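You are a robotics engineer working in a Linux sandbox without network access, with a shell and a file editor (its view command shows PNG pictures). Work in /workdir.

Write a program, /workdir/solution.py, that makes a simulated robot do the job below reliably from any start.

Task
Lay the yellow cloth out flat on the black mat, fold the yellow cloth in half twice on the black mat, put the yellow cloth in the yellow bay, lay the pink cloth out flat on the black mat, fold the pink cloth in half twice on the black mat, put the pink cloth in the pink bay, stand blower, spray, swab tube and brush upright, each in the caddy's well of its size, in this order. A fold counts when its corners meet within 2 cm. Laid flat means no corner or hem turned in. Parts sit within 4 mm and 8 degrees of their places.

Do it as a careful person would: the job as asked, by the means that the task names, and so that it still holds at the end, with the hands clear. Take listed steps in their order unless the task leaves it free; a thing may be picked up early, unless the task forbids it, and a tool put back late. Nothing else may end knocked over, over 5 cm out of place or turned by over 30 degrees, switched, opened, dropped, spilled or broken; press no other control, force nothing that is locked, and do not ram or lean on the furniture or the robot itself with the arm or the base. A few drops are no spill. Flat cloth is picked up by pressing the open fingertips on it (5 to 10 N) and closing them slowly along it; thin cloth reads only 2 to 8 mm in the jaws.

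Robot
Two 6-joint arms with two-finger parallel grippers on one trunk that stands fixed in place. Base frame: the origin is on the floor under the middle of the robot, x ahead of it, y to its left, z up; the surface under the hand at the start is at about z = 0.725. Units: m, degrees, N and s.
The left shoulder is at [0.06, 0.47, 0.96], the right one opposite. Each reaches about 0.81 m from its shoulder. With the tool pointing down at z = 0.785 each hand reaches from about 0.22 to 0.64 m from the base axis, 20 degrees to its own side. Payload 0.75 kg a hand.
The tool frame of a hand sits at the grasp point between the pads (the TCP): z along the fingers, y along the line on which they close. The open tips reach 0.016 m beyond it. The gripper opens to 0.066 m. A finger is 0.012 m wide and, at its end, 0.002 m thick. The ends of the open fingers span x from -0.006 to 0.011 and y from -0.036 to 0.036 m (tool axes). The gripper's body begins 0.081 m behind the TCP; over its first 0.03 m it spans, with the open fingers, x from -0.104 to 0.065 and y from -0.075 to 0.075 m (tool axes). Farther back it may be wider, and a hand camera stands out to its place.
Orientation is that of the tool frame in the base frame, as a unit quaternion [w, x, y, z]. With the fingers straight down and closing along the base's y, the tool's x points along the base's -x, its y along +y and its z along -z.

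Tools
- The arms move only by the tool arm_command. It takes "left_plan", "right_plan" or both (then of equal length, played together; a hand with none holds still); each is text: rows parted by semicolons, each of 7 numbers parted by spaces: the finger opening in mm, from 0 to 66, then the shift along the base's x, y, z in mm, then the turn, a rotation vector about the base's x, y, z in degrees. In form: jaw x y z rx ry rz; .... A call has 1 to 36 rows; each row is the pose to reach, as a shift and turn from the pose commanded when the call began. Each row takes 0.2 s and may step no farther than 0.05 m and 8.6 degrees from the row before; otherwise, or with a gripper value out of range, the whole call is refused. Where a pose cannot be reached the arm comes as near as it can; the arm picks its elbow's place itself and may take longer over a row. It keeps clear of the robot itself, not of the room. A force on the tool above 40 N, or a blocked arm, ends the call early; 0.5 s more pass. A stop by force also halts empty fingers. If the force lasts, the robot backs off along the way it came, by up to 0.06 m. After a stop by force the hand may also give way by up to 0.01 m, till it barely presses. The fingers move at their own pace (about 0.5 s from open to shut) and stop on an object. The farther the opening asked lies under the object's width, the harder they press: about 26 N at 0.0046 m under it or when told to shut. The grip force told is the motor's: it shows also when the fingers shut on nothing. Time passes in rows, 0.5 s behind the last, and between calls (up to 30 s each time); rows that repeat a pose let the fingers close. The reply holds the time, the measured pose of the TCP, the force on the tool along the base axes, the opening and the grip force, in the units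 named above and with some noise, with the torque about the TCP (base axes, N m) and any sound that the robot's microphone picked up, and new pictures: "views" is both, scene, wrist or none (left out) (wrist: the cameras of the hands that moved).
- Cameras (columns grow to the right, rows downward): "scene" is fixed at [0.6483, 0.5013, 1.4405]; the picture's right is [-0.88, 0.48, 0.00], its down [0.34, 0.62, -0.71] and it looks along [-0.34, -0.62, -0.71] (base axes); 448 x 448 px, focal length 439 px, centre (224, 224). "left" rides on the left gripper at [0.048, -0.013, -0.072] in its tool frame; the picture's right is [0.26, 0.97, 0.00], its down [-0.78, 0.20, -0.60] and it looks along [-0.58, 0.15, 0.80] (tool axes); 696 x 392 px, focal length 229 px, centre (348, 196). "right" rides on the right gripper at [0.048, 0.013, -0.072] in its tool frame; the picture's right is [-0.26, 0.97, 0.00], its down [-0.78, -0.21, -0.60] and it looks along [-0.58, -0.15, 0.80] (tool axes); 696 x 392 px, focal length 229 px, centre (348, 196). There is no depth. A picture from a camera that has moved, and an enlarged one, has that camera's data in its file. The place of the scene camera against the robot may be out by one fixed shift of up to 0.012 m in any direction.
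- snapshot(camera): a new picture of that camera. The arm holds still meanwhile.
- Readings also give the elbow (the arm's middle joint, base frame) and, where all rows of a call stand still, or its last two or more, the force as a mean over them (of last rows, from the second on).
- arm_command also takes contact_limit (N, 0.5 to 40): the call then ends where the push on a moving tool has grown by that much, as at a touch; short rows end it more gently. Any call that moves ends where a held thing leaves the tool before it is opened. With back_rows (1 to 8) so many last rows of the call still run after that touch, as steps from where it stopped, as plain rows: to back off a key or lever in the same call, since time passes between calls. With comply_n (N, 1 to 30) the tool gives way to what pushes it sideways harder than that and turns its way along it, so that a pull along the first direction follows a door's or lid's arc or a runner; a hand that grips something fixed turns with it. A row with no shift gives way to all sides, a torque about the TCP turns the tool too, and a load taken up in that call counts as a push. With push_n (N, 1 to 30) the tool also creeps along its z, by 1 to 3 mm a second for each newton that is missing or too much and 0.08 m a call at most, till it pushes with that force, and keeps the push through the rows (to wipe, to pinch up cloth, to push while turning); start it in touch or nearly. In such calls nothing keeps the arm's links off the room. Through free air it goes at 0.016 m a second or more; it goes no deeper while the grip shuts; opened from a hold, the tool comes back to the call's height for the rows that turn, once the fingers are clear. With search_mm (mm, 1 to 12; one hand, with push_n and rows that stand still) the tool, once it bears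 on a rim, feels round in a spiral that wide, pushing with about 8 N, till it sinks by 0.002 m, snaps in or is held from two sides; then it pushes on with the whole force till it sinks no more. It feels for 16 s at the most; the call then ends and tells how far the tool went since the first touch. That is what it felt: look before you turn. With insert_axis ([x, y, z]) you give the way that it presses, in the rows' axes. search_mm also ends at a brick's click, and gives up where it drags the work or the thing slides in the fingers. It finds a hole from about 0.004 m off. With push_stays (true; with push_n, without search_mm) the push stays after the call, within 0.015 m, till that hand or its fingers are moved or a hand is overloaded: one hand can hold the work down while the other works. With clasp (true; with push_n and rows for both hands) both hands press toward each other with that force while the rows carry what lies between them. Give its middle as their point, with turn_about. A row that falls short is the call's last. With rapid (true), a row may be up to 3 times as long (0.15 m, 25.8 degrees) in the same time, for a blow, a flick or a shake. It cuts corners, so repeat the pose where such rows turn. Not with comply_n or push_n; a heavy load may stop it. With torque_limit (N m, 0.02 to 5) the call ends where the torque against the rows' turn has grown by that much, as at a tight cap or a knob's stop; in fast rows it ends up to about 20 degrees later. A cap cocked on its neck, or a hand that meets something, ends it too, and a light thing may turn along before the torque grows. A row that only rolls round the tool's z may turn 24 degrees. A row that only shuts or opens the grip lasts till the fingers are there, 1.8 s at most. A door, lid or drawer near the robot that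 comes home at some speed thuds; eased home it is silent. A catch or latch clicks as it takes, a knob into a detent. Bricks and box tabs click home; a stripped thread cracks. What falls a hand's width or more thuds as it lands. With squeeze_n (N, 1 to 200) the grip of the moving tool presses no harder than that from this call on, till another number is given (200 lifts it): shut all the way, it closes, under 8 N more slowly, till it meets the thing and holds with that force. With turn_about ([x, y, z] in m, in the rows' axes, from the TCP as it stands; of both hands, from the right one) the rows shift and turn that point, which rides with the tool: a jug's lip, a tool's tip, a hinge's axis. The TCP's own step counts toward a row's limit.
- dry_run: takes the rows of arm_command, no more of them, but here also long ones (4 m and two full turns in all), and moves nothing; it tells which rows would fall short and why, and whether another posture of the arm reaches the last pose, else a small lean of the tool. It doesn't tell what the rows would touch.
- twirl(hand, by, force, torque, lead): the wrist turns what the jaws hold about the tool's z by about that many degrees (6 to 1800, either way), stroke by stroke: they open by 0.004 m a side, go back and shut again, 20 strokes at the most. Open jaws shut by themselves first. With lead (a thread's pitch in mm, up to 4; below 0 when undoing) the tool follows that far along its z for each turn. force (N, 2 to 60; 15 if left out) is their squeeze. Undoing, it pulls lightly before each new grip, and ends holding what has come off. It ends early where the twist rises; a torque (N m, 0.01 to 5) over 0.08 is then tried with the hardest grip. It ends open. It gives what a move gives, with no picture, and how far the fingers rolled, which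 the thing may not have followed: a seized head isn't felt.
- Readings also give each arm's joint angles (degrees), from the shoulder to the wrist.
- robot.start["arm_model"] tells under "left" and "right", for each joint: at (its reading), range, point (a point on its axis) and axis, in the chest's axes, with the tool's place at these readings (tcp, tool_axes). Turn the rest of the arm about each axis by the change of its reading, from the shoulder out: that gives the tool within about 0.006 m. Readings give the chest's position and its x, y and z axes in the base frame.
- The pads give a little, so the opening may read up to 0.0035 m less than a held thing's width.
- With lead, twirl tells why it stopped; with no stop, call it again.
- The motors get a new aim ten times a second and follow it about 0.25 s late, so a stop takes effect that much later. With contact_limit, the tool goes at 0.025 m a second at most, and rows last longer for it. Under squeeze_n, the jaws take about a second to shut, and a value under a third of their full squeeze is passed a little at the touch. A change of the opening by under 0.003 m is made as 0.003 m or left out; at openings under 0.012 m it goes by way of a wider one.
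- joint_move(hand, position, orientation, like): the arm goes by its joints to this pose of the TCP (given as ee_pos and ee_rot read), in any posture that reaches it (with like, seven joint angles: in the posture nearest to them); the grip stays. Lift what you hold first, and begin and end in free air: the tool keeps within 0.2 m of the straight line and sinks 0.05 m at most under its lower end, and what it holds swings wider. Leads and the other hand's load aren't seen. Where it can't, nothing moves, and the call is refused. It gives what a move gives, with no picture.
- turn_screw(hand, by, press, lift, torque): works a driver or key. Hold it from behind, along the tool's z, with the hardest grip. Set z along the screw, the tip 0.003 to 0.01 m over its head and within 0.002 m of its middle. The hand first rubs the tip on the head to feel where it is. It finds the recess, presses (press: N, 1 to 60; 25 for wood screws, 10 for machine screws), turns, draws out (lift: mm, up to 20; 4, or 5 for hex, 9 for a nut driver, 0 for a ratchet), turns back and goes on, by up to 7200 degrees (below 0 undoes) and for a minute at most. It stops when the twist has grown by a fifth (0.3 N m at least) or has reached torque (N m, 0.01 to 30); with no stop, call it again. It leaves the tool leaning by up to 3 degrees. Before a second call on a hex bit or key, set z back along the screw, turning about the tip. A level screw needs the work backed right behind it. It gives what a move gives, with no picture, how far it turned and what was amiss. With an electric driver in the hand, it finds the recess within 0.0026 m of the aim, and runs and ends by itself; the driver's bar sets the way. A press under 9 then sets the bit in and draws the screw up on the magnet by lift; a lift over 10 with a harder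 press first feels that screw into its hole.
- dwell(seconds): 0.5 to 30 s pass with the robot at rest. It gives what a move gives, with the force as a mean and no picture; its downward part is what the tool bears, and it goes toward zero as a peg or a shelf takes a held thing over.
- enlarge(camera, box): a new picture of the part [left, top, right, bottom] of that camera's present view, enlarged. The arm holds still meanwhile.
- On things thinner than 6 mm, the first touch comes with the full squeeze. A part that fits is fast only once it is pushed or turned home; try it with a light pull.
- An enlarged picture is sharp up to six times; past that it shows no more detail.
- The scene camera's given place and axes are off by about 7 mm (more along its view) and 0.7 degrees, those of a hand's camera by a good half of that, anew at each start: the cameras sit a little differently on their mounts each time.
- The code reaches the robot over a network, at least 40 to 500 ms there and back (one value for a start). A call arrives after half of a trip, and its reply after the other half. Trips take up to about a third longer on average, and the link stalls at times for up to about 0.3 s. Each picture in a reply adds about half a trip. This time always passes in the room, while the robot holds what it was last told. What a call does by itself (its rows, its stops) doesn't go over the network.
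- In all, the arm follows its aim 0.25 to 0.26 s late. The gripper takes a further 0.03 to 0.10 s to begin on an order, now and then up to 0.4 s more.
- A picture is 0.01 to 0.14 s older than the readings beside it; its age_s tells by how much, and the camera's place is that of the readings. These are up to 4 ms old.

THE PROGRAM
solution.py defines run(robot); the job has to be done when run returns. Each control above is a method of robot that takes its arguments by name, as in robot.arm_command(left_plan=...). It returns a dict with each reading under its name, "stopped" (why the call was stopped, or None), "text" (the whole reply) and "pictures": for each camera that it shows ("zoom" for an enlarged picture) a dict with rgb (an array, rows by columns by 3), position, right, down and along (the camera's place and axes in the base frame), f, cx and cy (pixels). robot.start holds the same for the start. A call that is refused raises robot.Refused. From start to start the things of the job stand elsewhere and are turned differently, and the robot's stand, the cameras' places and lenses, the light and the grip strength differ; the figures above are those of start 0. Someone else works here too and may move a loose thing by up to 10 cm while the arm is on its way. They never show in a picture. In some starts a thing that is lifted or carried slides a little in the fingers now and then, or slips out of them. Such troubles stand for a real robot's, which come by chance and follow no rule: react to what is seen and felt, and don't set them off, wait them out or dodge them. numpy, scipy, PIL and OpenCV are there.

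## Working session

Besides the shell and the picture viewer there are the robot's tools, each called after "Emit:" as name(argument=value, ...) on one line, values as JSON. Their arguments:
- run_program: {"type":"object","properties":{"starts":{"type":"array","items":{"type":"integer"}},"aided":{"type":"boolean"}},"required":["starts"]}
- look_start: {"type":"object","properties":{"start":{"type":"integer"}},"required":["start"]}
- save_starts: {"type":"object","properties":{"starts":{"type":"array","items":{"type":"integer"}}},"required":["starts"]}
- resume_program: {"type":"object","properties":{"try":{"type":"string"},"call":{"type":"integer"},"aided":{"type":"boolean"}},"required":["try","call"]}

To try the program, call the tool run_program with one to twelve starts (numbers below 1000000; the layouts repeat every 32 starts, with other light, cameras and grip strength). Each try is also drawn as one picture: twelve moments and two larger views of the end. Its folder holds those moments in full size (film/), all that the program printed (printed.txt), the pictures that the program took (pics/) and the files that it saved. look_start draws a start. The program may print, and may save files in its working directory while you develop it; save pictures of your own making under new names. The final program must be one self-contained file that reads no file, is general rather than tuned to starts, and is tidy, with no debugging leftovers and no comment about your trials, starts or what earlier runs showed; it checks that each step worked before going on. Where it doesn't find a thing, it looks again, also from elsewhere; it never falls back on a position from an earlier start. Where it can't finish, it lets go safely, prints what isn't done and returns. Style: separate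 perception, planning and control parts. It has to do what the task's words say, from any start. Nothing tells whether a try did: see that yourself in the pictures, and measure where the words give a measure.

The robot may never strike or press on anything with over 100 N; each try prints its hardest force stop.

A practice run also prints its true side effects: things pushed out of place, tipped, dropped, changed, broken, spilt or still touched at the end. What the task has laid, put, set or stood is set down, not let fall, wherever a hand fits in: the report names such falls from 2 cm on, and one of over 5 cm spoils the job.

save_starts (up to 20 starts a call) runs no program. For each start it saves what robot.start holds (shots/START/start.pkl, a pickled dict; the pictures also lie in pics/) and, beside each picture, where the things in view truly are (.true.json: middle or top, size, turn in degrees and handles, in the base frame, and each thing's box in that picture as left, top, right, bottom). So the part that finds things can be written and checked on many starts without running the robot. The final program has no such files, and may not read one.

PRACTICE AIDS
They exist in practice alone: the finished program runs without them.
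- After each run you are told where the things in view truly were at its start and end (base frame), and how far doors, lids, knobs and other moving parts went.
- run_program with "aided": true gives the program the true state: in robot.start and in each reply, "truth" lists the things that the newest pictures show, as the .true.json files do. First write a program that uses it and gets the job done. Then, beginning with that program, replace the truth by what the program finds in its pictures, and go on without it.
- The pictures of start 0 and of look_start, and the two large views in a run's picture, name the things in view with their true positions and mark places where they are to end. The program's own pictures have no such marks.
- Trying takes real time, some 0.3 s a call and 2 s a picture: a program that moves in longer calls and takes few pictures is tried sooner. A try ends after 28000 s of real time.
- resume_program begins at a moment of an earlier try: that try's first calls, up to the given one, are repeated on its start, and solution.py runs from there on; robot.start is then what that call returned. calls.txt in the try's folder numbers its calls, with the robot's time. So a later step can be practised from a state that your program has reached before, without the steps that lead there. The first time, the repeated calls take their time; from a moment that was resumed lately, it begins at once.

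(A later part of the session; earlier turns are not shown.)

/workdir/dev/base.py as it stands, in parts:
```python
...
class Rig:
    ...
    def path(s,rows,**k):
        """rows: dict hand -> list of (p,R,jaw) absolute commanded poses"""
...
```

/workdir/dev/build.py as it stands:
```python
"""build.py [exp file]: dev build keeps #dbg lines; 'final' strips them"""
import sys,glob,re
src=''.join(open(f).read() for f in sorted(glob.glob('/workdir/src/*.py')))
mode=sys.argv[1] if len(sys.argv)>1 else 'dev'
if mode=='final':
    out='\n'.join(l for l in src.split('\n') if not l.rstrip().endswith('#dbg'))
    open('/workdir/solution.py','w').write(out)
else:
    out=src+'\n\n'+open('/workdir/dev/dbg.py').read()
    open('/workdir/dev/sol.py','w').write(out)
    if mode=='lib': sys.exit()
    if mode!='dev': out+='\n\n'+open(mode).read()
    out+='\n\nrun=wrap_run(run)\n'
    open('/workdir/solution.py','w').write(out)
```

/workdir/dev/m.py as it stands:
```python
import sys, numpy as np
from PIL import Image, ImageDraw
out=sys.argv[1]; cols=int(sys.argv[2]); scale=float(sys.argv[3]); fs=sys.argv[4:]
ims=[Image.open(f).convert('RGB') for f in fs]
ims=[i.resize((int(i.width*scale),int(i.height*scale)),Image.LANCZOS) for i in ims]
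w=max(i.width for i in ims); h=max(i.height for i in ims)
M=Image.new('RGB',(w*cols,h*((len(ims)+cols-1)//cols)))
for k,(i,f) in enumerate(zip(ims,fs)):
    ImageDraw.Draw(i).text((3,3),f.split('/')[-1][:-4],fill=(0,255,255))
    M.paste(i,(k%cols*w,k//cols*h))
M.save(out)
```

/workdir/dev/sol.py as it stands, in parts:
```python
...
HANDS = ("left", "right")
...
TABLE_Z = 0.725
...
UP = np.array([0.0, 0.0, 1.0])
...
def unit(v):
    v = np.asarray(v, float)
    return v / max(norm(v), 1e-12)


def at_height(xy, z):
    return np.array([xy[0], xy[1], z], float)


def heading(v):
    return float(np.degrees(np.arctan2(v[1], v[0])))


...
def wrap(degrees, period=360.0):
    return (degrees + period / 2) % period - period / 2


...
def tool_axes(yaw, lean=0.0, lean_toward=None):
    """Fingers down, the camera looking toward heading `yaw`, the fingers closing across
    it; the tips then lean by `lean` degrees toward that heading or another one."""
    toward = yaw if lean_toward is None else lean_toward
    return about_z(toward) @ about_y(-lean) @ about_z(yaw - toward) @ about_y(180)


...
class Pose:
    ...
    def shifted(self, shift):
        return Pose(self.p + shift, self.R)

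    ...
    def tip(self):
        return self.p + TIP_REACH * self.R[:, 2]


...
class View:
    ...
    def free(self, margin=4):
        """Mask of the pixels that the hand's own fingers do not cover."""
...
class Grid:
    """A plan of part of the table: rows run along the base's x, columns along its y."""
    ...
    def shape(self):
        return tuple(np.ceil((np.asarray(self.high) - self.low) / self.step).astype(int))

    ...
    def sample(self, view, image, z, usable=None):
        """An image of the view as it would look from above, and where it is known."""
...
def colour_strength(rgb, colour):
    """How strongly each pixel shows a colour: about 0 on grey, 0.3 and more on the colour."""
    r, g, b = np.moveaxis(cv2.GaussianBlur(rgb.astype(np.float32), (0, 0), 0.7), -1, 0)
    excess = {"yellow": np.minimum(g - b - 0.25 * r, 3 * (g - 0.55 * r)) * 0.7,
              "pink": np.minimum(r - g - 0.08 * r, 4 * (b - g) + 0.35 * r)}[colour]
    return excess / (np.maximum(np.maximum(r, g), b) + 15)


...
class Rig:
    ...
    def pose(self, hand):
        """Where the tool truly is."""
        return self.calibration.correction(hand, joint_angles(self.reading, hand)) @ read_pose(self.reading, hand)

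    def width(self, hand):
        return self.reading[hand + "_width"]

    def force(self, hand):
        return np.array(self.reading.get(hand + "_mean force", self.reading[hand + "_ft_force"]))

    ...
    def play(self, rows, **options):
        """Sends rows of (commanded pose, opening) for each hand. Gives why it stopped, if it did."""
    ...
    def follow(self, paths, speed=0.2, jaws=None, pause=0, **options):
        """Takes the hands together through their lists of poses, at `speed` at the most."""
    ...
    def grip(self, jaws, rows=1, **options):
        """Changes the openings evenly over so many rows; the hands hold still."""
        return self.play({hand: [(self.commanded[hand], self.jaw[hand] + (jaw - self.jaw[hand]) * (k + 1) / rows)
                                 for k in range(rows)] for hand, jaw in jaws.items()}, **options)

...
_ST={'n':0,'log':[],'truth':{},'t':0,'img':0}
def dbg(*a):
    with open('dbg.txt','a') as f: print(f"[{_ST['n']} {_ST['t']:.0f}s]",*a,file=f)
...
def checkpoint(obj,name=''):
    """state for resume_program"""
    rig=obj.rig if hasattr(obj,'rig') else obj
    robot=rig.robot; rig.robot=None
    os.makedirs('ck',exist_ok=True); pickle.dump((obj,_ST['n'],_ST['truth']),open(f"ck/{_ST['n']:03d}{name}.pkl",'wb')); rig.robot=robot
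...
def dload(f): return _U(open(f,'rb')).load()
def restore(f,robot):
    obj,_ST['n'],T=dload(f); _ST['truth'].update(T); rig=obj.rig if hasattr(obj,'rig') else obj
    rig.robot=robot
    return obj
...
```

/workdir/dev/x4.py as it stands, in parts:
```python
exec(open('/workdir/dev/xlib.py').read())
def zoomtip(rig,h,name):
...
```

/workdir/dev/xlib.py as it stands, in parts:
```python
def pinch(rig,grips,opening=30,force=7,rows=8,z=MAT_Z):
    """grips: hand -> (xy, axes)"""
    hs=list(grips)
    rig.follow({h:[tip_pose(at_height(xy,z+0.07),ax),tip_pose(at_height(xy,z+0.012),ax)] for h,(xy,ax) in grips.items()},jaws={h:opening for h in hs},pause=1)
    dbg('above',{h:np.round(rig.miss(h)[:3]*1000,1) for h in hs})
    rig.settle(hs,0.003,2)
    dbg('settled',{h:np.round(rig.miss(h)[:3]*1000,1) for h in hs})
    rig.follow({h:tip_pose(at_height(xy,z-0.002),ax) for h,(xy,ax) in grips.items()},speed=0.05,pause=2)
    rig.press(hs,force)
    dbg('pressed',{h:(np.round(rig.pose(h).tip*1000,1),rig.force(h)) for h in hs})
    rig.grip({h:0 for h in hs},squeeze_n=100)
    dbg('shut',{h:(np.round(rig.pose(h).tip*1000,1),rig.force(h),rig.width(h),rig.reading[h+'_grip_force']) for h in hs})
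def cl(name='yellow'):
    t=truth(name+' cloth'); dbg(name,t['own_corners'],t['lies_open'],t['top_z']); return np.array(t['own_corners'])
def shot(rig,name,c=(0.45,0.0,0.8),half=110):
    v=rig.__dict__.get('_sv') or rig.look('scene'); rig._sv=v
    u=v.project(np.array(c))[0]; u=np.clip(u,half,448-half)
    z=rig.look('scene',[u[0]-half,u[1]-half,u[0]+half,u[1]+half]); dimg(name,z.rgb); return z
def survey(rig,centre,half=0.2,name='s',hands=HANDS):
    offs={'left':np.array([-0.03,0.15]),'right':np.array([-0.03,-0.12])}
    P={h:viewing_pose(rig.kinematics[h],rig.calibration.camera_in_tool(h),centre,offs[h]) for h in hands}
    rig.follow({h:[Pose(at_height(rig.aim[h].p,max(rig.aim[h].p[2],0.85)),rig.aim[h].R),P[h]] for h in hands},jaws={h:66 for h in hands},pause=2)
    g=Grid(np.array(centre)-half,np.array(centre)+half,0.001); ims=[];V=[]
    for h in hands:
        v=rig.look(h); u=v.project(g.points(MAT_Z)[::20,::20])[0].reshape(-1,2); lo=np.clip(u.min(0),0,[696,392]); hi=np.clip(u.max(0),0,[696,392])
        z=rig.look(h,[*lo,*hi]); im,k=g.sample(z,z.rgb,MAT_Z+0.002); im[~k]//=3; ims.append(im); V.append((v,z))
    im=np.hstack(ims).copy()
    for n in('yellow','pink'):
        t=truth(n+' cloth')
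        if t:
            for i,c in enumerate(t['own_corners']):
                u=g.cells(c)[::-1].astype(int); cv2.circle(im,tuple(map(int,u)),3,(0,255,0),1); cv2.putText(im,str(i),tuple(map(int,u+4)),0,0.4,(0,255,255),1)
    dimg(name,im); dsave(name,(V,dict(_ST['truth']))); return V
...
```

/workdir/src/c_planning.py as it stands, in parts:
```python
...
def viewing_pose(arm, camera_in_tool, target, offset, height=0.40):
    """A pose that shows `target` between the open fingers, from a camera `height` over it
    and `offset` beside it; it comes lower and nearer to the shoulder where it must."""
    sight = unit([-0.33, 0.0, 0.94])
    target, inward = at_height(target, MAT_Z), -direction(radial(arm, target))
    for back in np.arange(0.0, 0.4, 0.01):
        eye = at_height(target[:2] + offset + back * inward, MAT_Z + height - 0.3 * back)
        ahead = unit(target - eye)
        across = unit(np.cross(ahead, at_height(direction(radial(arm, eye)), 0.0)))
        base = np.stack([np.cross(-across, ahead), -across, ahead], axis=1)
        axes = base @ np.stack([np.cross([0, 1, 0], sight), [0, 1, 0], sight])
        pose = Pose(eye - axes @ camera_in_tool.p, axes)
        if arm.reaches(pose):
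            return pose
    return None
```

```bash
cd /workdir; R=$(ls -d runs/* | tail -1); cat $R/dbg.txt | cut -c1-200; python3 dev/m.py view/a.png 4 0.55 $R/d/*.png
```

```text
[74 123s] a pressed [ 0.4346 -0.0986  0.7282] [-0.86 -0.81  7.68]
[76 125s] a shut [ 0.4362 -0.1002  0.7283] [-0.13 -1.33  5.46] 0.0 20.8
[78 128s] a lift [ 0.4326 -0.1016  0.767 ] [ 2.4  1.6 -1.7] 0.0 20.5
[83 133s] pink [[0.408, -0.024, 0.728], [0.405, 0.097, 0.733], [0.452, -0.041, 0.75], [0.437, -0.105, 0.728]] 0.35 0.76
[87 140s] b pressed [ 0.4342 -0.1001  0.728 ] [-1.89 -2.19  8.23]
[89 147s] b shut [ 0.4361 -0.1     0.7282] [ 0.14 -0.62  6.97] 0.0042 4.2
[91 150s] b lift [ 0.4327 -0.1022  0.7653] [-0.2 -0.3 -1.6] 0.0019 26.3
[96 155s] pink [[0.407, -0.025, 0.728], [0.405, 0.097, 0.733], [0.459, -0.041, 0.751], [0.426, -0.101, 0.73]] 0.35 0.761
[101 163s] c pressed [ 0.4358 -0.0989  0.7273] [-3.78 -4.13  6.61]
[103 171s] c shut [ 0.4353 -0.0942  0.7273] [-1.78 -1.84  6.39] 0.0034 3.8
[105 173s] c lift [ 0.4329 -0.0964  0.7724] [ 1.7  1.3 -1.1] 0.0034 4.0
[110 183s] pink [[0.405, -0.026, 0.728], [0.405, 0.098, 0.731], [0.482, -0.038, 0.752], [0.423, -0.107, 0.728]] 0.37 0.762
[113 188s] d pressed [ 0.4324 -0.0978  0.7288] [-0.11  0.08  6.88]
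[115 195s] d shut [ 0.4361 -0.102   0.7288] [-1.01 -1.95  8.75] 0.003 2.8
[117 198s] d lift [ 0.4324 -0.1032  0.7683] [ 0.6 -0.5 -1.6] 0.0019 25.8
[122 203s] pink [[0.403, -0.027, 0.728], [0.405, 0.096, 0.731], [0.489, -0.039, 0.75], [0.414, -0.104, 0.736]] 0.38 0.763
[122 203s] real time 208 cpu 1
```

View /workdir/view/a.png

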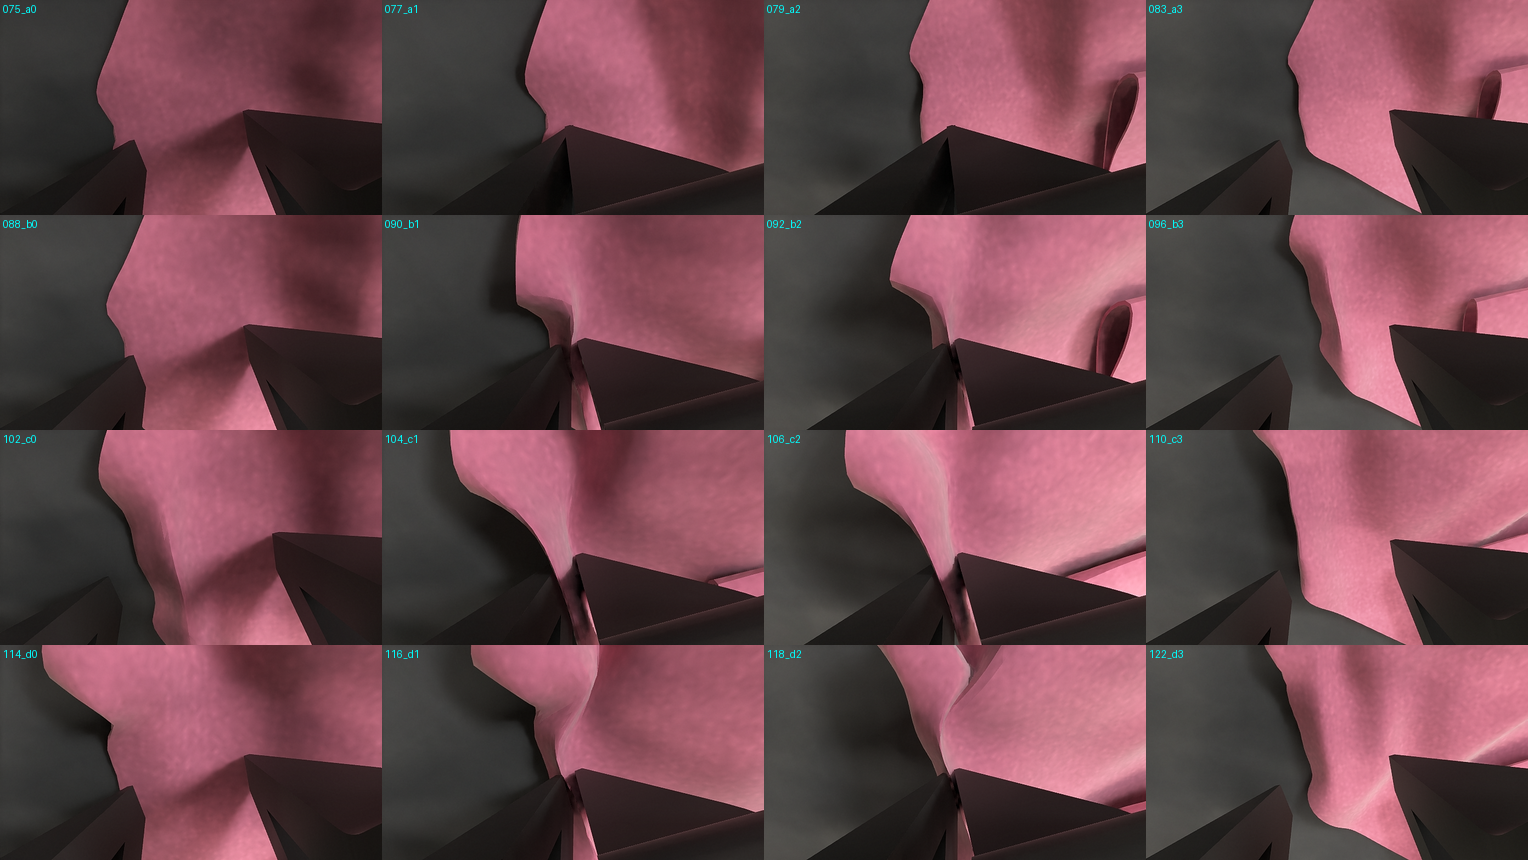

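```bash
cd /workdir; python3 - <<'E'
import pickle
L=pickle.load(open('runs/008_start0/log.pkl','rb'))
tp=None
for n,name,k,r,dt in L:
    if name=='arm_command' and n>72:
        p=k.get('right_plan','').split(';')
        print(n,r['time'],'rows',len(p),[x.split()[0][:2] for x in p if x][:6],r['right_width'],r['right_grip_force'],'real %.1f'%dt,[a for a in r if not a.startswith(('left','right','chest')) and a not in('text','time','stopped','truth')])
E
```

```text
73 121.8 rows 3 ['30', '30', '30'] 0.0299 0.1 real 3.3 []
74 123.3 rows 3 ['30', '30', '30'] 0.0298 0.3 real 2.7 []
76 125.2 rows 1 ['0.'] 0.0 20.8 real 3.4 []
78 127.8 rows 5 ['0.', '0.', '0.', '0.', '0.'] 0.0 20.5 real 3.5 []
80 130.1 rows 5 ['0.', '0.', '0.', '0.', '0.'] 0.0 20.1 real 1.6 []
81 131.4 rows 1 ['30'] 0.0301 0.0 real 2.3 []
82 133.0 rows 4 ['30', '30', '30', '30'] 0.0301 0.0 real 2.4 []
84 135.2 rows 4 ['30', '30', '30', '30'] 0.0301 0.0 real 2.2 []
85 136.8 rows 4 ['30', '30', '30', '30'] 0.0302 0.3 real 3.7 []
86 138.3 rows 3 ['30', '30', '30'] 0.0302 0.8 real 3.6 []
87 139.7 rows 3 ['30', '30', '30'] 0.0302 1.1 real 4.4 []
89 147.3 rows 4 ['24', '18', '12', '0.'] 0.0042 4.2 real 21.0 []
91 149.7 rows 5 ['0.', '0.', '0.', '0.', '0.'] 0.0019 26.3 real 8.2 []
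93 152.0 rows 5 ['0.', '0.', '0.', '0.', '0.'] 0.0019 25.8 real 6.9 []
94 153.3 rows 1 ['30'] 0.0301 0.0 real 2.9 []
95 154.9 rows 4 ['30', '30', '30', '30'] 0.0301 0.0 real 2.6 []
97 157.1 rows 4 ['45', '45', '45', '45'] 0.045 0.1 real 1.6 []
98 158.3 rows 2 ['45', '45'] 0.045 0.1 real 1.4 []
99 159.6 rows 2 ['45', '45'] 0.045 0.1 real 2.3 []
100 161.2 rows 4 ['45', '45', '45', '45'] 0.045 0.0 real 2.0 []
101 162.7 rows 3 ['45', '45', '45'] 0.0448 0.1 real 2.3 []
103 170.7 rows 5 ['36', '28', '20', '12', '0.'] 0.0034 3.8 real 14.7 []
105 173.3 rows 6 ['0.', '0.', '0.', '0.', '0.', '0.'] 0.0034 4.0 real 5.9 []
107 175.6 rows 5 ['0.', '0.', '0.', '0.', '0.'] 0.0034 3.6 real 4.9 []
108 181.5 rows 1 ['30'] 0.0304 0.0 real 11.4 []
109 183.1 rows 4 ['30', '30', '30', '30'] 0.0304 0.0 real 3.3 []
111 185.3 rows 4 ['30', '30', '30', '30'] 0.0304 0.1 real 1.7 []
112 186.5 rows 2 ['30', '30'] 0.0304 0.0 real 2.0 []
113 188.4 rows 5 ['30', '30', '30', '30', '30'] 0.0306 0.2 real 3.4 []
115 195.1 rows 3 ['0.', '0.', '0.'] 0.003 2.8 real 18.0 []
117 197.7 rows 6 ['0.', '0.', '0.', '0.', '0.', '0.'] 0.0019 25.8 real 5.3 []
119 200.1 rows 5 ['0.', '0.', '0.', '0.', '0.'] 0.0019 26.7 real 3.9 []
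120 201.3 rows 1 ['30'] 0.0299 0.0 real 2.4 []
121 203.0 rows 4 ['30', '30', '30', '30'] 0.0299 0.2 real 2.8 []
```

```bash
cd /workdir; cat > dev/t2.py <<'E'
import sys; sys.path.insert(0,'dev')
from sol import *
V,T=dload(sys.argv[1]); V=[z for v,z in V]
print([(z.f,z.pose.p) for z in V])
g=Grid(np.array([0.29,-0.17]),np.array([0.53,0.15]),0.001)
def prep(v):
    a=np.log(v.rgb.astype(np.float32)@np.array([.5,.3,.2],np.float32)+10)
    return cv2.GaussianBlur(a,(0,0),0.6)-cv2.GaussianBlur(a,(0,0),2.5)
t=time.time()
I=[prep(v) for v in V]; M=[(colour_strength(v.rgb,'pink')>0.12)&v.free() for v in V]
Z=np.arange(0.724,0.775,0.001); S=[]
for z in Z:
    (a,ka),(b,kb)=[g.sample(v,i,z,m) for v,i,m in zip(V,I,M)]
    k=(ka&kb).astype(np.float32); bl=lambda x:cv2.GaussianBlur(x*k,(0,0),3.0)
    a=np.tanh(a/0.02); b=np.tanh(b/0.02)
    S.append(np.where(k>0,bl(a*b)/np.sqrt(bl(a*a)*bl(b*b)+1e-4),-1))
S=np.array(S); H=Z[S.argmax(0)]; C=S.max(0); print(time.time()-t)
col=cv2.applyColorMap(np.clip((H-0.724)/0.04*255,0,255).astype(np.uint8),cv2.COLORMAP_TURBO); col[C<-.5]=0
o=g.sample(V[0],V[0].rgb,H)[0][...,::-1]
out=np.hstack([o,col,cv2.cvtColor((np.clip(C,0,1)*255).astype(np.uint8),cv2.COLOR_GRAY2BGR)])
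out=cv2.resize(out,None,fx=1.6,fy=1.6)
z=np.hstack([V[0].rgb,V[1].rgb])[...,::-1]; z=np.pad(z,((0,0),(0,out.shape[1]-z.shape[1]),(0,0)))
cv2.imwrite('view/a.png',np.vstack([out,z]))
E
python3 dev/build.py lib; python3 dev/t2.py runs/007_start0/d/066_s.pkl
```

```text
[(414.8, array([0.3885, 0.1279, 1.1088])), (396.5, array([ 0.4172, -0.1757,  1.1207]))]
0.7543270587921143
```

View /workdir/view/a.png

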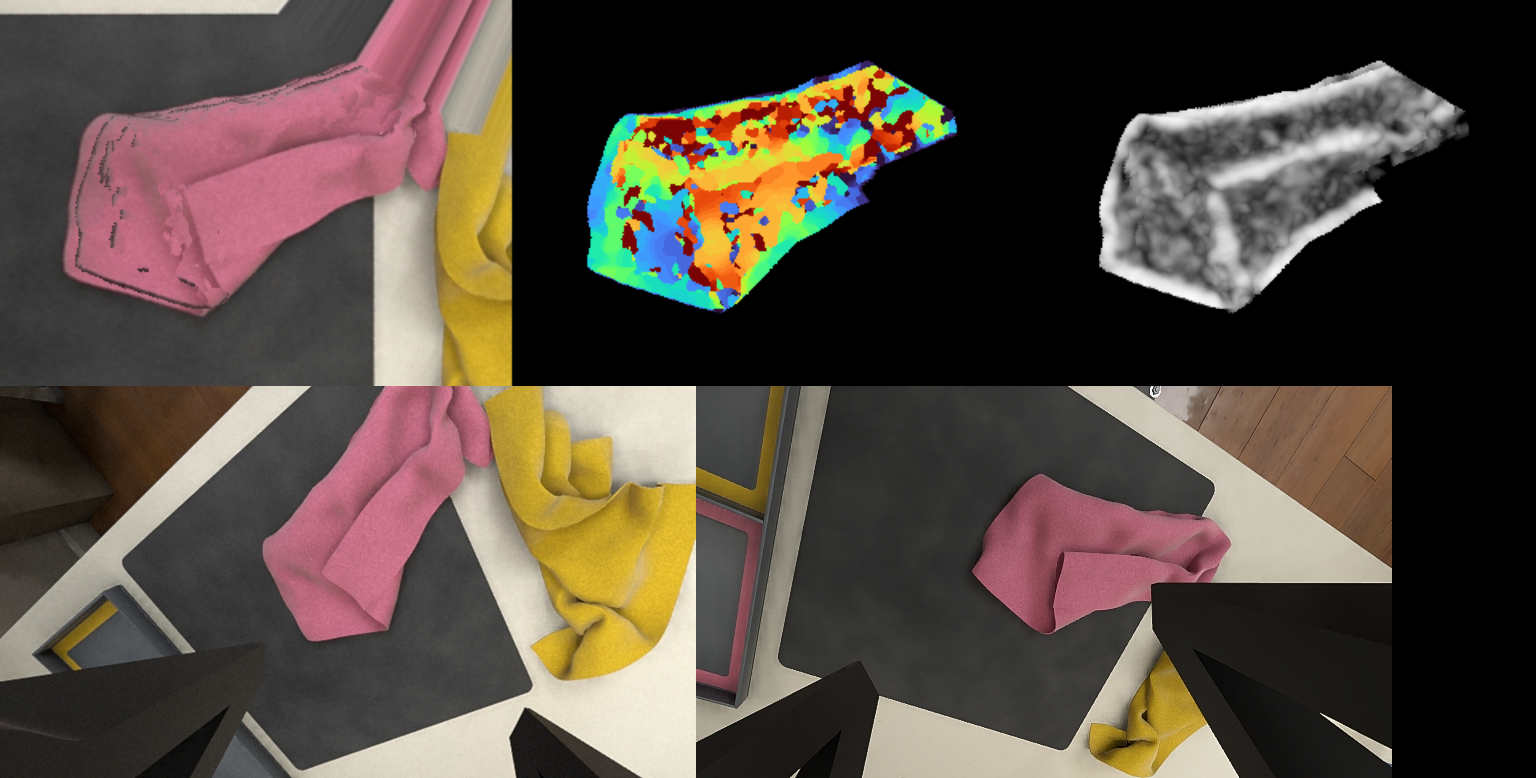

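```bash
cd /workdir; python3 - <<'E'
s=open('src/c_planning.py').read()
s=s.replace("sight = unit([-0.33, 0.0, 0.94])","sight = unit([-0.48, 0.0, 0.88])")
open('src/c_planning.py','w').write(s)
s=open('dev/xlib.py').read()
s=s.replace("rig.grip({h:0 for h in hs},squeeze_n=100)","rig.play({h:[(rig.commanded[h],j) for j in list(np.arange(opening-7,11,-7.))+[0]] for h in hs})")
s=s.replace("im=np.hstack(ims).copy()","im=np.hstack(ims).copy()").replace("for n in('yellow','pink'):","for n in(_ST.get('cloth','yellow'),):")
s+='''
def lay(rig,ends,m,hang,yaws,slide=0.05,speed=0.12,zend=0.745,pause=4,lift=True):
    """ends: hand->xy"""
    m=np.array(m,float); D=hang+slide
    def at(h,t): return tp(rig,h,at_height(np.array(ends[h])-m*D*(1-t),zend+max(0,(hang+0.02)*(1-t*1.1))),yaws[h])
    if lift:
        up={h:[tp(rig,h,at_height(rig.aim[h].tip,0.80),heading(-rig.aim[h].R[:,0])) if 0 else rig.aim[h].shifted([0,0,0.06])] for h in ends}
        rig.follow(up,speed=0.08); dbg('lifted',{h:(rig.width(h),rig.reading[h+'_grip_force']) for h in ends})
    way={}
    for h in ends:
        a=rig.aim[h]; b=at(h,0); top=at_height(a.tip*0.8+0.2*b.tip,b.tip[2]); y0=heading(np.cross(a.R[:,1],UP)); y1=y0+wrap(yaws[h]-y0)
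        way[h]=[tp(rig,h,(a.tip+top)/2,y0*0.75+y1*0.25),tp(rig,h,top,(y0+y1)/2),b]
    rig.follow(way,speed=0.15,pause=pause); dbg('hanging',{h:(rig.width(h),rig.reading[h+'_grip_force'],rig.pose(h).tip,rig.force(h)) for h in ends})
    shot(rig,'hang',at_height(np.mean([rig.aim[h].tip for h in ends],0),0.9),130); cl(_ST.get('cloth','yellow'))
    rig.follow({h:[at(h,t) for t in np.linspace(0,1,8)[1:]] for h in ends},speed=speed); dbg('laid',{h:(rig.width(h),rig.reading[h+'_grip_force'],rig.pose(h).tip,rig.force(h)) for h in ends})
'''
open('dev/xlib.py','w').write(s)
E
cat > dev/x5.py <<'E'
exec(open('/workdir/dev/xlib.py').read())
def run(robot):
    rig=restore('/workdir/runs/005_start0/ck/041cal.pkl',robot); rig.leaning={h:np.zeros(6) for h in HANDS}
    survey(rig,(0.46,0.13),hands=['left']); c=cl()
    xy=np.array([0.50,0.13])
    pinch(rig,{'left':(xy,tool_axes(-38))},z=TABLE_Z,opening=40)
    lay(rig,{'left':(0.42,0.10)},(0,1),0.27,{'left':-45},slide=0.0)
    checkpoint(rig)
    survey(rig,(0.43,-0.05),hands=['right']); c=cl(); checkpoint(rig)
E
python3 dev/build.py dev/x5.py
```

```text
(no output)
```

Emit:
resume_program(try="005_start0", call=41, aided=true)

```text
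start 0: the program ran to its end; ended at 99 s after 16 calls; force stops 0; side effects: kit cloth yellow is still touched; picture: runs/009_start0/film.png
truly, at the start (base frame, m): yellow cloth middle [0.483, 0.14, 0.74], its own corners [[0.381, 0.099, 0.726], [0.451, 0.147, 0.726], [0.557, 0.076, 0.727], [0.478, 0.23, 0.727]], 29% lying open; black mat top [0.45, -0.1, 0.727], turned -90.0 degrees; yellow bay top [0.396, -0.37, 0.729], turned -90.0 degrees; pink cloth middle [0.42, 0.263, 0.741], its own corners [[0.429, 0.337, 0.726], [0.504, 0.282, 0.726], [0.403, 0.32, 0.729], [0.329, 0.294, 0.726]], 27% lying open; pink bay top [0.564, -0.37, 0.729], turned -90.0 degrees; air blower middle [0.353, -0.566, 0.777], turned 75.0 degrees; screen spray middle [0.422, -0.59, 0.777], turned 162.0 degrees; swab tube middle [0.586, -0.548, 0.764], turned 168.0 degrees; dusting brush middle [0.493, -0.572, 0.769], turned -78.0 degrees; cleaning caddy middle [0.48, -0.396, 0.739], turned -90.0 degrees
truly, at the end (base frame, m): yellow cloth middle [0.421, 0.029, 0.742], its own corners [[0.361, 0.0, 0.728], [0.427, -0.055, 0.729], [0.443, -0.077, 0.729], [0.413, 0.061, 0.728]], 31% lying open; black mat top [0.45, -0.1, 0.727], turned -90.0 degrees; yellow bay top [0.396, -0.37, 0.729], turned -90.0 degrees; pink cloth middle [0.42, 0.263, 0.741], its own corners [[0.429, 0.337, 0.726], [0.504, 0.282, 0.726], [0.403, 0.32, 0.729], [0.329, 0.294, 0.726]], 27% lying open; pink bay top [0.564, -0.37, 0.729], turned -90.0 degrees; air blower middle [0.353, -0.566, 0.777], turned 75.0 degrees; screen spray middle [0.422, -0.59, 0.777], turned 162.0 degrees; swab tube middle [0.586, -0.548, 0.764], turned 168.0 degrees; dusting brush middle [0.493, -0.572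, 0.769], turned -78.0 degrees; memory module middle [0.484, 0.459, 0.748], turned -90.0 degrees; boot stick middle [0.52, 0.458, 0.753], turned -90.0 degrees; array drive middle [0.365, 0.473, 0.783], turned -90.0 degrees; cooling fan middle [0.562, 0.461, 0.763], turned -90.0 degrees; cleaning caddy middle [0.48, -0.396, 0.739], turned -90.0 degrees; array drive middle [0.365, 0.501, 0.783], turned -90.0 degrees; drive rack middle [0.365, 0.515, 0.74], turned -90.0 degrees
```

```bash
cd /workdir; cat > dev/last.sh <<'E'
R=$(ls -d runs/* | tail -1); echo $R; cut -c1-260 $R/dbg.txt | grep -v '^left_\|^ri$\|^right_'; ls $R/ck 2>/dev/null | tr '\n' ' '; python3 dev/m.py view/a.png ${1:-3} ${2:-1} $R/d/*.png
E
sh dev/last.sh 3 1
```

```text
runs/009_start0
[44 66s] yellow [[0.381, 0.099, 0.726], [0.451, 0.147, 0.726], [0.557, 0.076, 0.727], [0.478, 0.23, 0.727]] 0.29 0.776
[45 70s] above {'left': array([ 3.2, -4.5, -1.2])}
[47 72s] settled {'left': array([ 2.2, -2.2,  3. ])}
[48 74s] pressed {'left': (array([501.8, 128.7, 727.6]), array([-3.76,  2.92,  7.15]))}
[49 81s] shut {'left': (array([501.9, 126.5, 728.1]), array([-2.47,  1.8 ,  5.8 ]), 0.0034, 2.9)}
[50 83s] lifted {'left': (0.0021, 26.4)}
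[51 89s] hanging {'left': (0.0019, 25.8, array([ 0.4246, -0.1764,  1.0276]), array([-2.16,  4.39, -0.93]))}
[53 89s] yellow [[0.384, -0.21, 0.887], [0.421, -0.159, 0.835], [0.437, -0.186, 0.867], [0.462, -0.15, 0.94]] 0.14 1.049
[54 95s] laid {'left': (0.0019, 26.0, array([0.4197, 0.0988, 0.7442]), array([ 3. , -2.7, -1.8]))}
[57 98s] yellow [[0.361, -0.001, 0.728], [0.427, -0.055, 0.729], [0.443, -0.077, 0.729], [0.413, 0.061, 0.728]] 0.31 0.771
[57 98s] real time 80 cpu 1
054.pkl 057.pkl 
```

View /workdir/view/a.png

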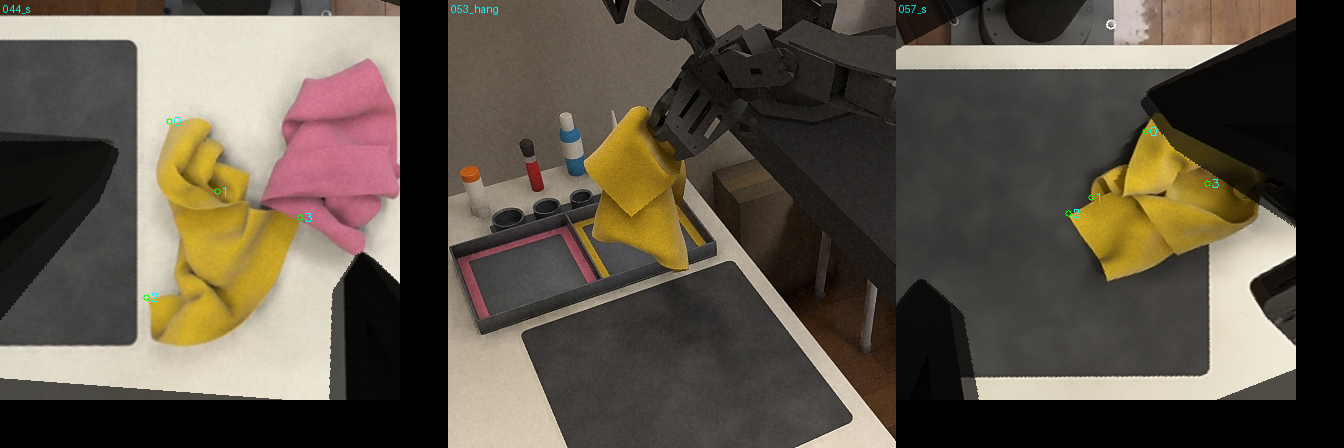

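```bash
cd /workdir; ls; wc -l src/* dev/*; cat src/a_geometry.py
```

```text
dev
pics
runs
shots
solution.py
src
start0
view
    174 src/a_geometry.py
    261 src/b_perception.py
     49 src/c_planning.py
    144 src/d_control.py
     49 src/e_job.py
      0 dev/__pycache__
     80 dev/base.py
     14 dev/build.py
     55 dev/dbg.py
     16 dev/fr.py
     22 dev/gfit.py
     37 dev/gfit2.py
      1 dev/last.sh
     11 dev/m.py
      9 dev/mont.py
     21 dev/ov.py
   8615 dev/pnp.pkl
     60 dev/pnp.py
   9043 dev/pnp2.pkl
    734 dev/sol.py
     29 dev/t1.py
     23 dev/t2.py
      8 dev/tr.py
     10 dev/x1.py
     14 dev/x2.py
     18 dev/x3.py
     18 dev/x4.py
      9 dev/x5.py
     55 dev/xlib.py
  19579 total
"""Lays out, folds and stows two cloths, then stands four tools in the caddy's wells.

Parts: geometry and kinematics, perception, planning, control, and the job itself.
All places are in the base frame (m), corrected by a calibration that the program
makes at the start from the outlines of the mat and the bays.
"""
import itertools
from dataclasses import dataclass, field

import cv2
import numpy as np
from scipy import ndimage
from scipy.optimize import least_squares
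from scipy.spatial.transform import Rotation

HANDS = ("left", "right")

# Sizes of the things of the job.
TABLE_Z = 0.725
MAT_Z = 0.727
MAT_SIZE = np.array([0.3085, 0.3285])
BAY_Z = 0.7295
BAY_PITCH = 0.168
BAY_FRAME_INSIDE = 0.135

# Sizes of the gripper.
TIP_REACH = 0.016
FULL_OPEN = 66.0


# --------------------------------------------------------------------------------------
# Geometry and kinematics
# --------------------------------------------------------------------------------------
UP = np.array([0.0, 0.0, 1.0])


def norm(v):
    return float(np.linalg.norm(v))


def unit(v):
    v = np.asarray(v, float)
    return v / max(norm(v), 1e-12)


def at_height(xy, z):
    return np.array([xy[0], xy[1], z], float)


def heading(v):
    return float(np.degrees(np.arctan2(v[1], v[0])))


def direction(degrees):
    return np.array([np.cos(np.radians(degrees)), np.sin(np.radians(degrees))])


def left_of(v):
    return np.array([-v[1], v[0]])


def wrap(degrees, period=360.0):
    return (degrees + period / 2) % period - period / 2


def turn(vector):
    """Rotation matrix of a rotation vector in radians."""
    return cv2.Rodrigues(np.asarray(vector, float))[0]


def turn_vector(matrix):
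    return Rotation.from_matrix(matrix).as_rotvec()


def about_z(degrees):
    return turn([0, 0, np.radians(degrees)])


def about_y(degrees):
    return turn([0, np.radians(degrees), 0])


def tool_axes(yaw, lean=0.0, lean_toward=None):
    """Fingers down, the camera looking toward heading `yaw`, the fingers closing across
    it; the tips then lean by `lean` degrees toward that heading or another one."""
    toward = yaw if lean_toward is None else lean_toward
    return about_z(toward) @ about_y(-lean) @ about_z(yaw - toward) @ about_y(180)


@dataclass
class Pose:
    p: np.ndarray
    R: np.ndarray

    def __matmul__(self, other):
        return Pose(self.p + self.R @ other.p, self.R @ other.R)

    def inverse(self):
        return Pose(-self.R.T @ self.p, self.R.T)

    def apply(self, points):
        return np.asarray(points) @ self.R.T + self.p

    def shifted(self, shift):
        return Pose(self.p + shift, self.R)

    def toward(self, other, share):
        spin = turn_vector(other.R @ self.R.T)
        return Pose(self.p + share * (other.p - self.p), turn(share * spin) @ self.R)

    def angle_to(self, other):
        return float(np.degrees(norm(turn_vector(other.R @ self.R.T))))

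    @property
    def tip(self):
        return self.p + TIP_REACH * self.R[:, 2]


def tip_pose(tip, axes):
    """The tool pose that puts the fingertips at `tip`."""
    return Pose(np.asarray(tip, float) - TIP_REACH * axes[:, 2], axes)


def flat_pose(x, y, yaw):
    """A frame that lies in the table's plane (yaw in radians)."""
    return Pose(np.array([x, y, 0.0]), turn([0, 0, yaw]))


class Kinematics:
    """One arm: a base turn, a shoulder and an elbow in one plane, and a spherical wrist."""

    MOVING = [0, 1, 3, 4, 5, 6]

    def __init__(self, model, chest):
        at = np.radians(model["at"])[self.MOVING]
        points = np.array(model["point"])[self.MOVING] + chest
        self.limits = np.radians(model["range"])[self.MOVING]
        self.shoulder, elbow, wrist = points[1], points[2], points[4]
        self.upper, self.fore = norm(elbow - self.shoulder), norm(wrist - elbow)
        self.hand = norm(np.array(model["tcp"]) + chest - wrist)
        self.bend = np.arccos(unit(elbow - self.shoulder)[2]) - at[1]
        self.sense = np.sign(model["axis"][0][2])

    def forward(self, q):
        base = turn([0, 0, self.sense * q[0]])
        fore = base @ turn([0, q[1] + q[2], 0])
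        axes = fore @ turn([0, 0, self.sense * q[3]]) @ turn([0, q[4], 0]) @ turn([0, 0, self.sense * q[5]])
        upper = base @ [np.sin(q[1] + self.bend), 0, np.cos(q[1] + self.bend)]
        return Pose(self.shoulder + self.upper * upper + self.fore * fore[:, 2] + self.hand * axes[:, 2], axes)

    def inverse(self, pose):
        """Joint angles with the elbow up, and the length that the arm has to spare."""
        reach = pose.p - self.hand * pose.R[:, 2] - self.shoulder
        span, swing = norm(reach), np.arctan2(reach[1], reach[0])
        inner = np.arccos(np.clip((self.upper ** 2 + span ** 2 - self.fore ** 2) / (2 * self.upper * span), -1, 1))
        outer = np.arccos(np.clip((self.fore ** 2 + span ** 2 - self.upper ** 2) / (2 * self.fore * span), -1, 1))
        slope = np.arccos(reach[2] / span)
        wrist = (turn([0, 0, swing]) @ turn([0, slope + outer, 0])).T @ pose.R
        side = 1.0 if wrist[0, 2] >= 0 else -1.0
        roll = np.arctan2(side * wrist[1, 2], side * wrist[0, 2])
        pitch = side * np.arccos(np.clip(wrist[2, 2], -1, 1))
        spin = np.arctan2(side * wrist[2, 1], -side * wrist[2, 0])
        shoulder = slope - inner - self.bend
        q = np.array([self.sense * swing, shoulder, slope + outer - shoulder, self.sense * roll, pitch, self.sense * spin])
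        lowest = min(slope, self.limits[1, 1] + self.bend)
        elbow = self.upper * np.array([np.sin(lowest), np.cos(lowest)])
        return q, self.fore - norm(np.array([np.hypot(*reach[:2]), reach[2]]) - elbow)

    def reaches(self, pose, spare=0.012):
        """Whether the pose is in reach, away from the joints' ends and a straight wrist."""
        q, left_over = self.inverse(pose)
        margin = np.radians([5, 0, 5, 100, 5, 12])
        inside = np.all(q >= self.limits[:, 0] + margin) and np.all(q <= self.limits[:, 1] - margin)
        return bool(left_over >= spare and inside and q[4] > np.radians(12))wc: dev/__pycache__: Is a directory
```

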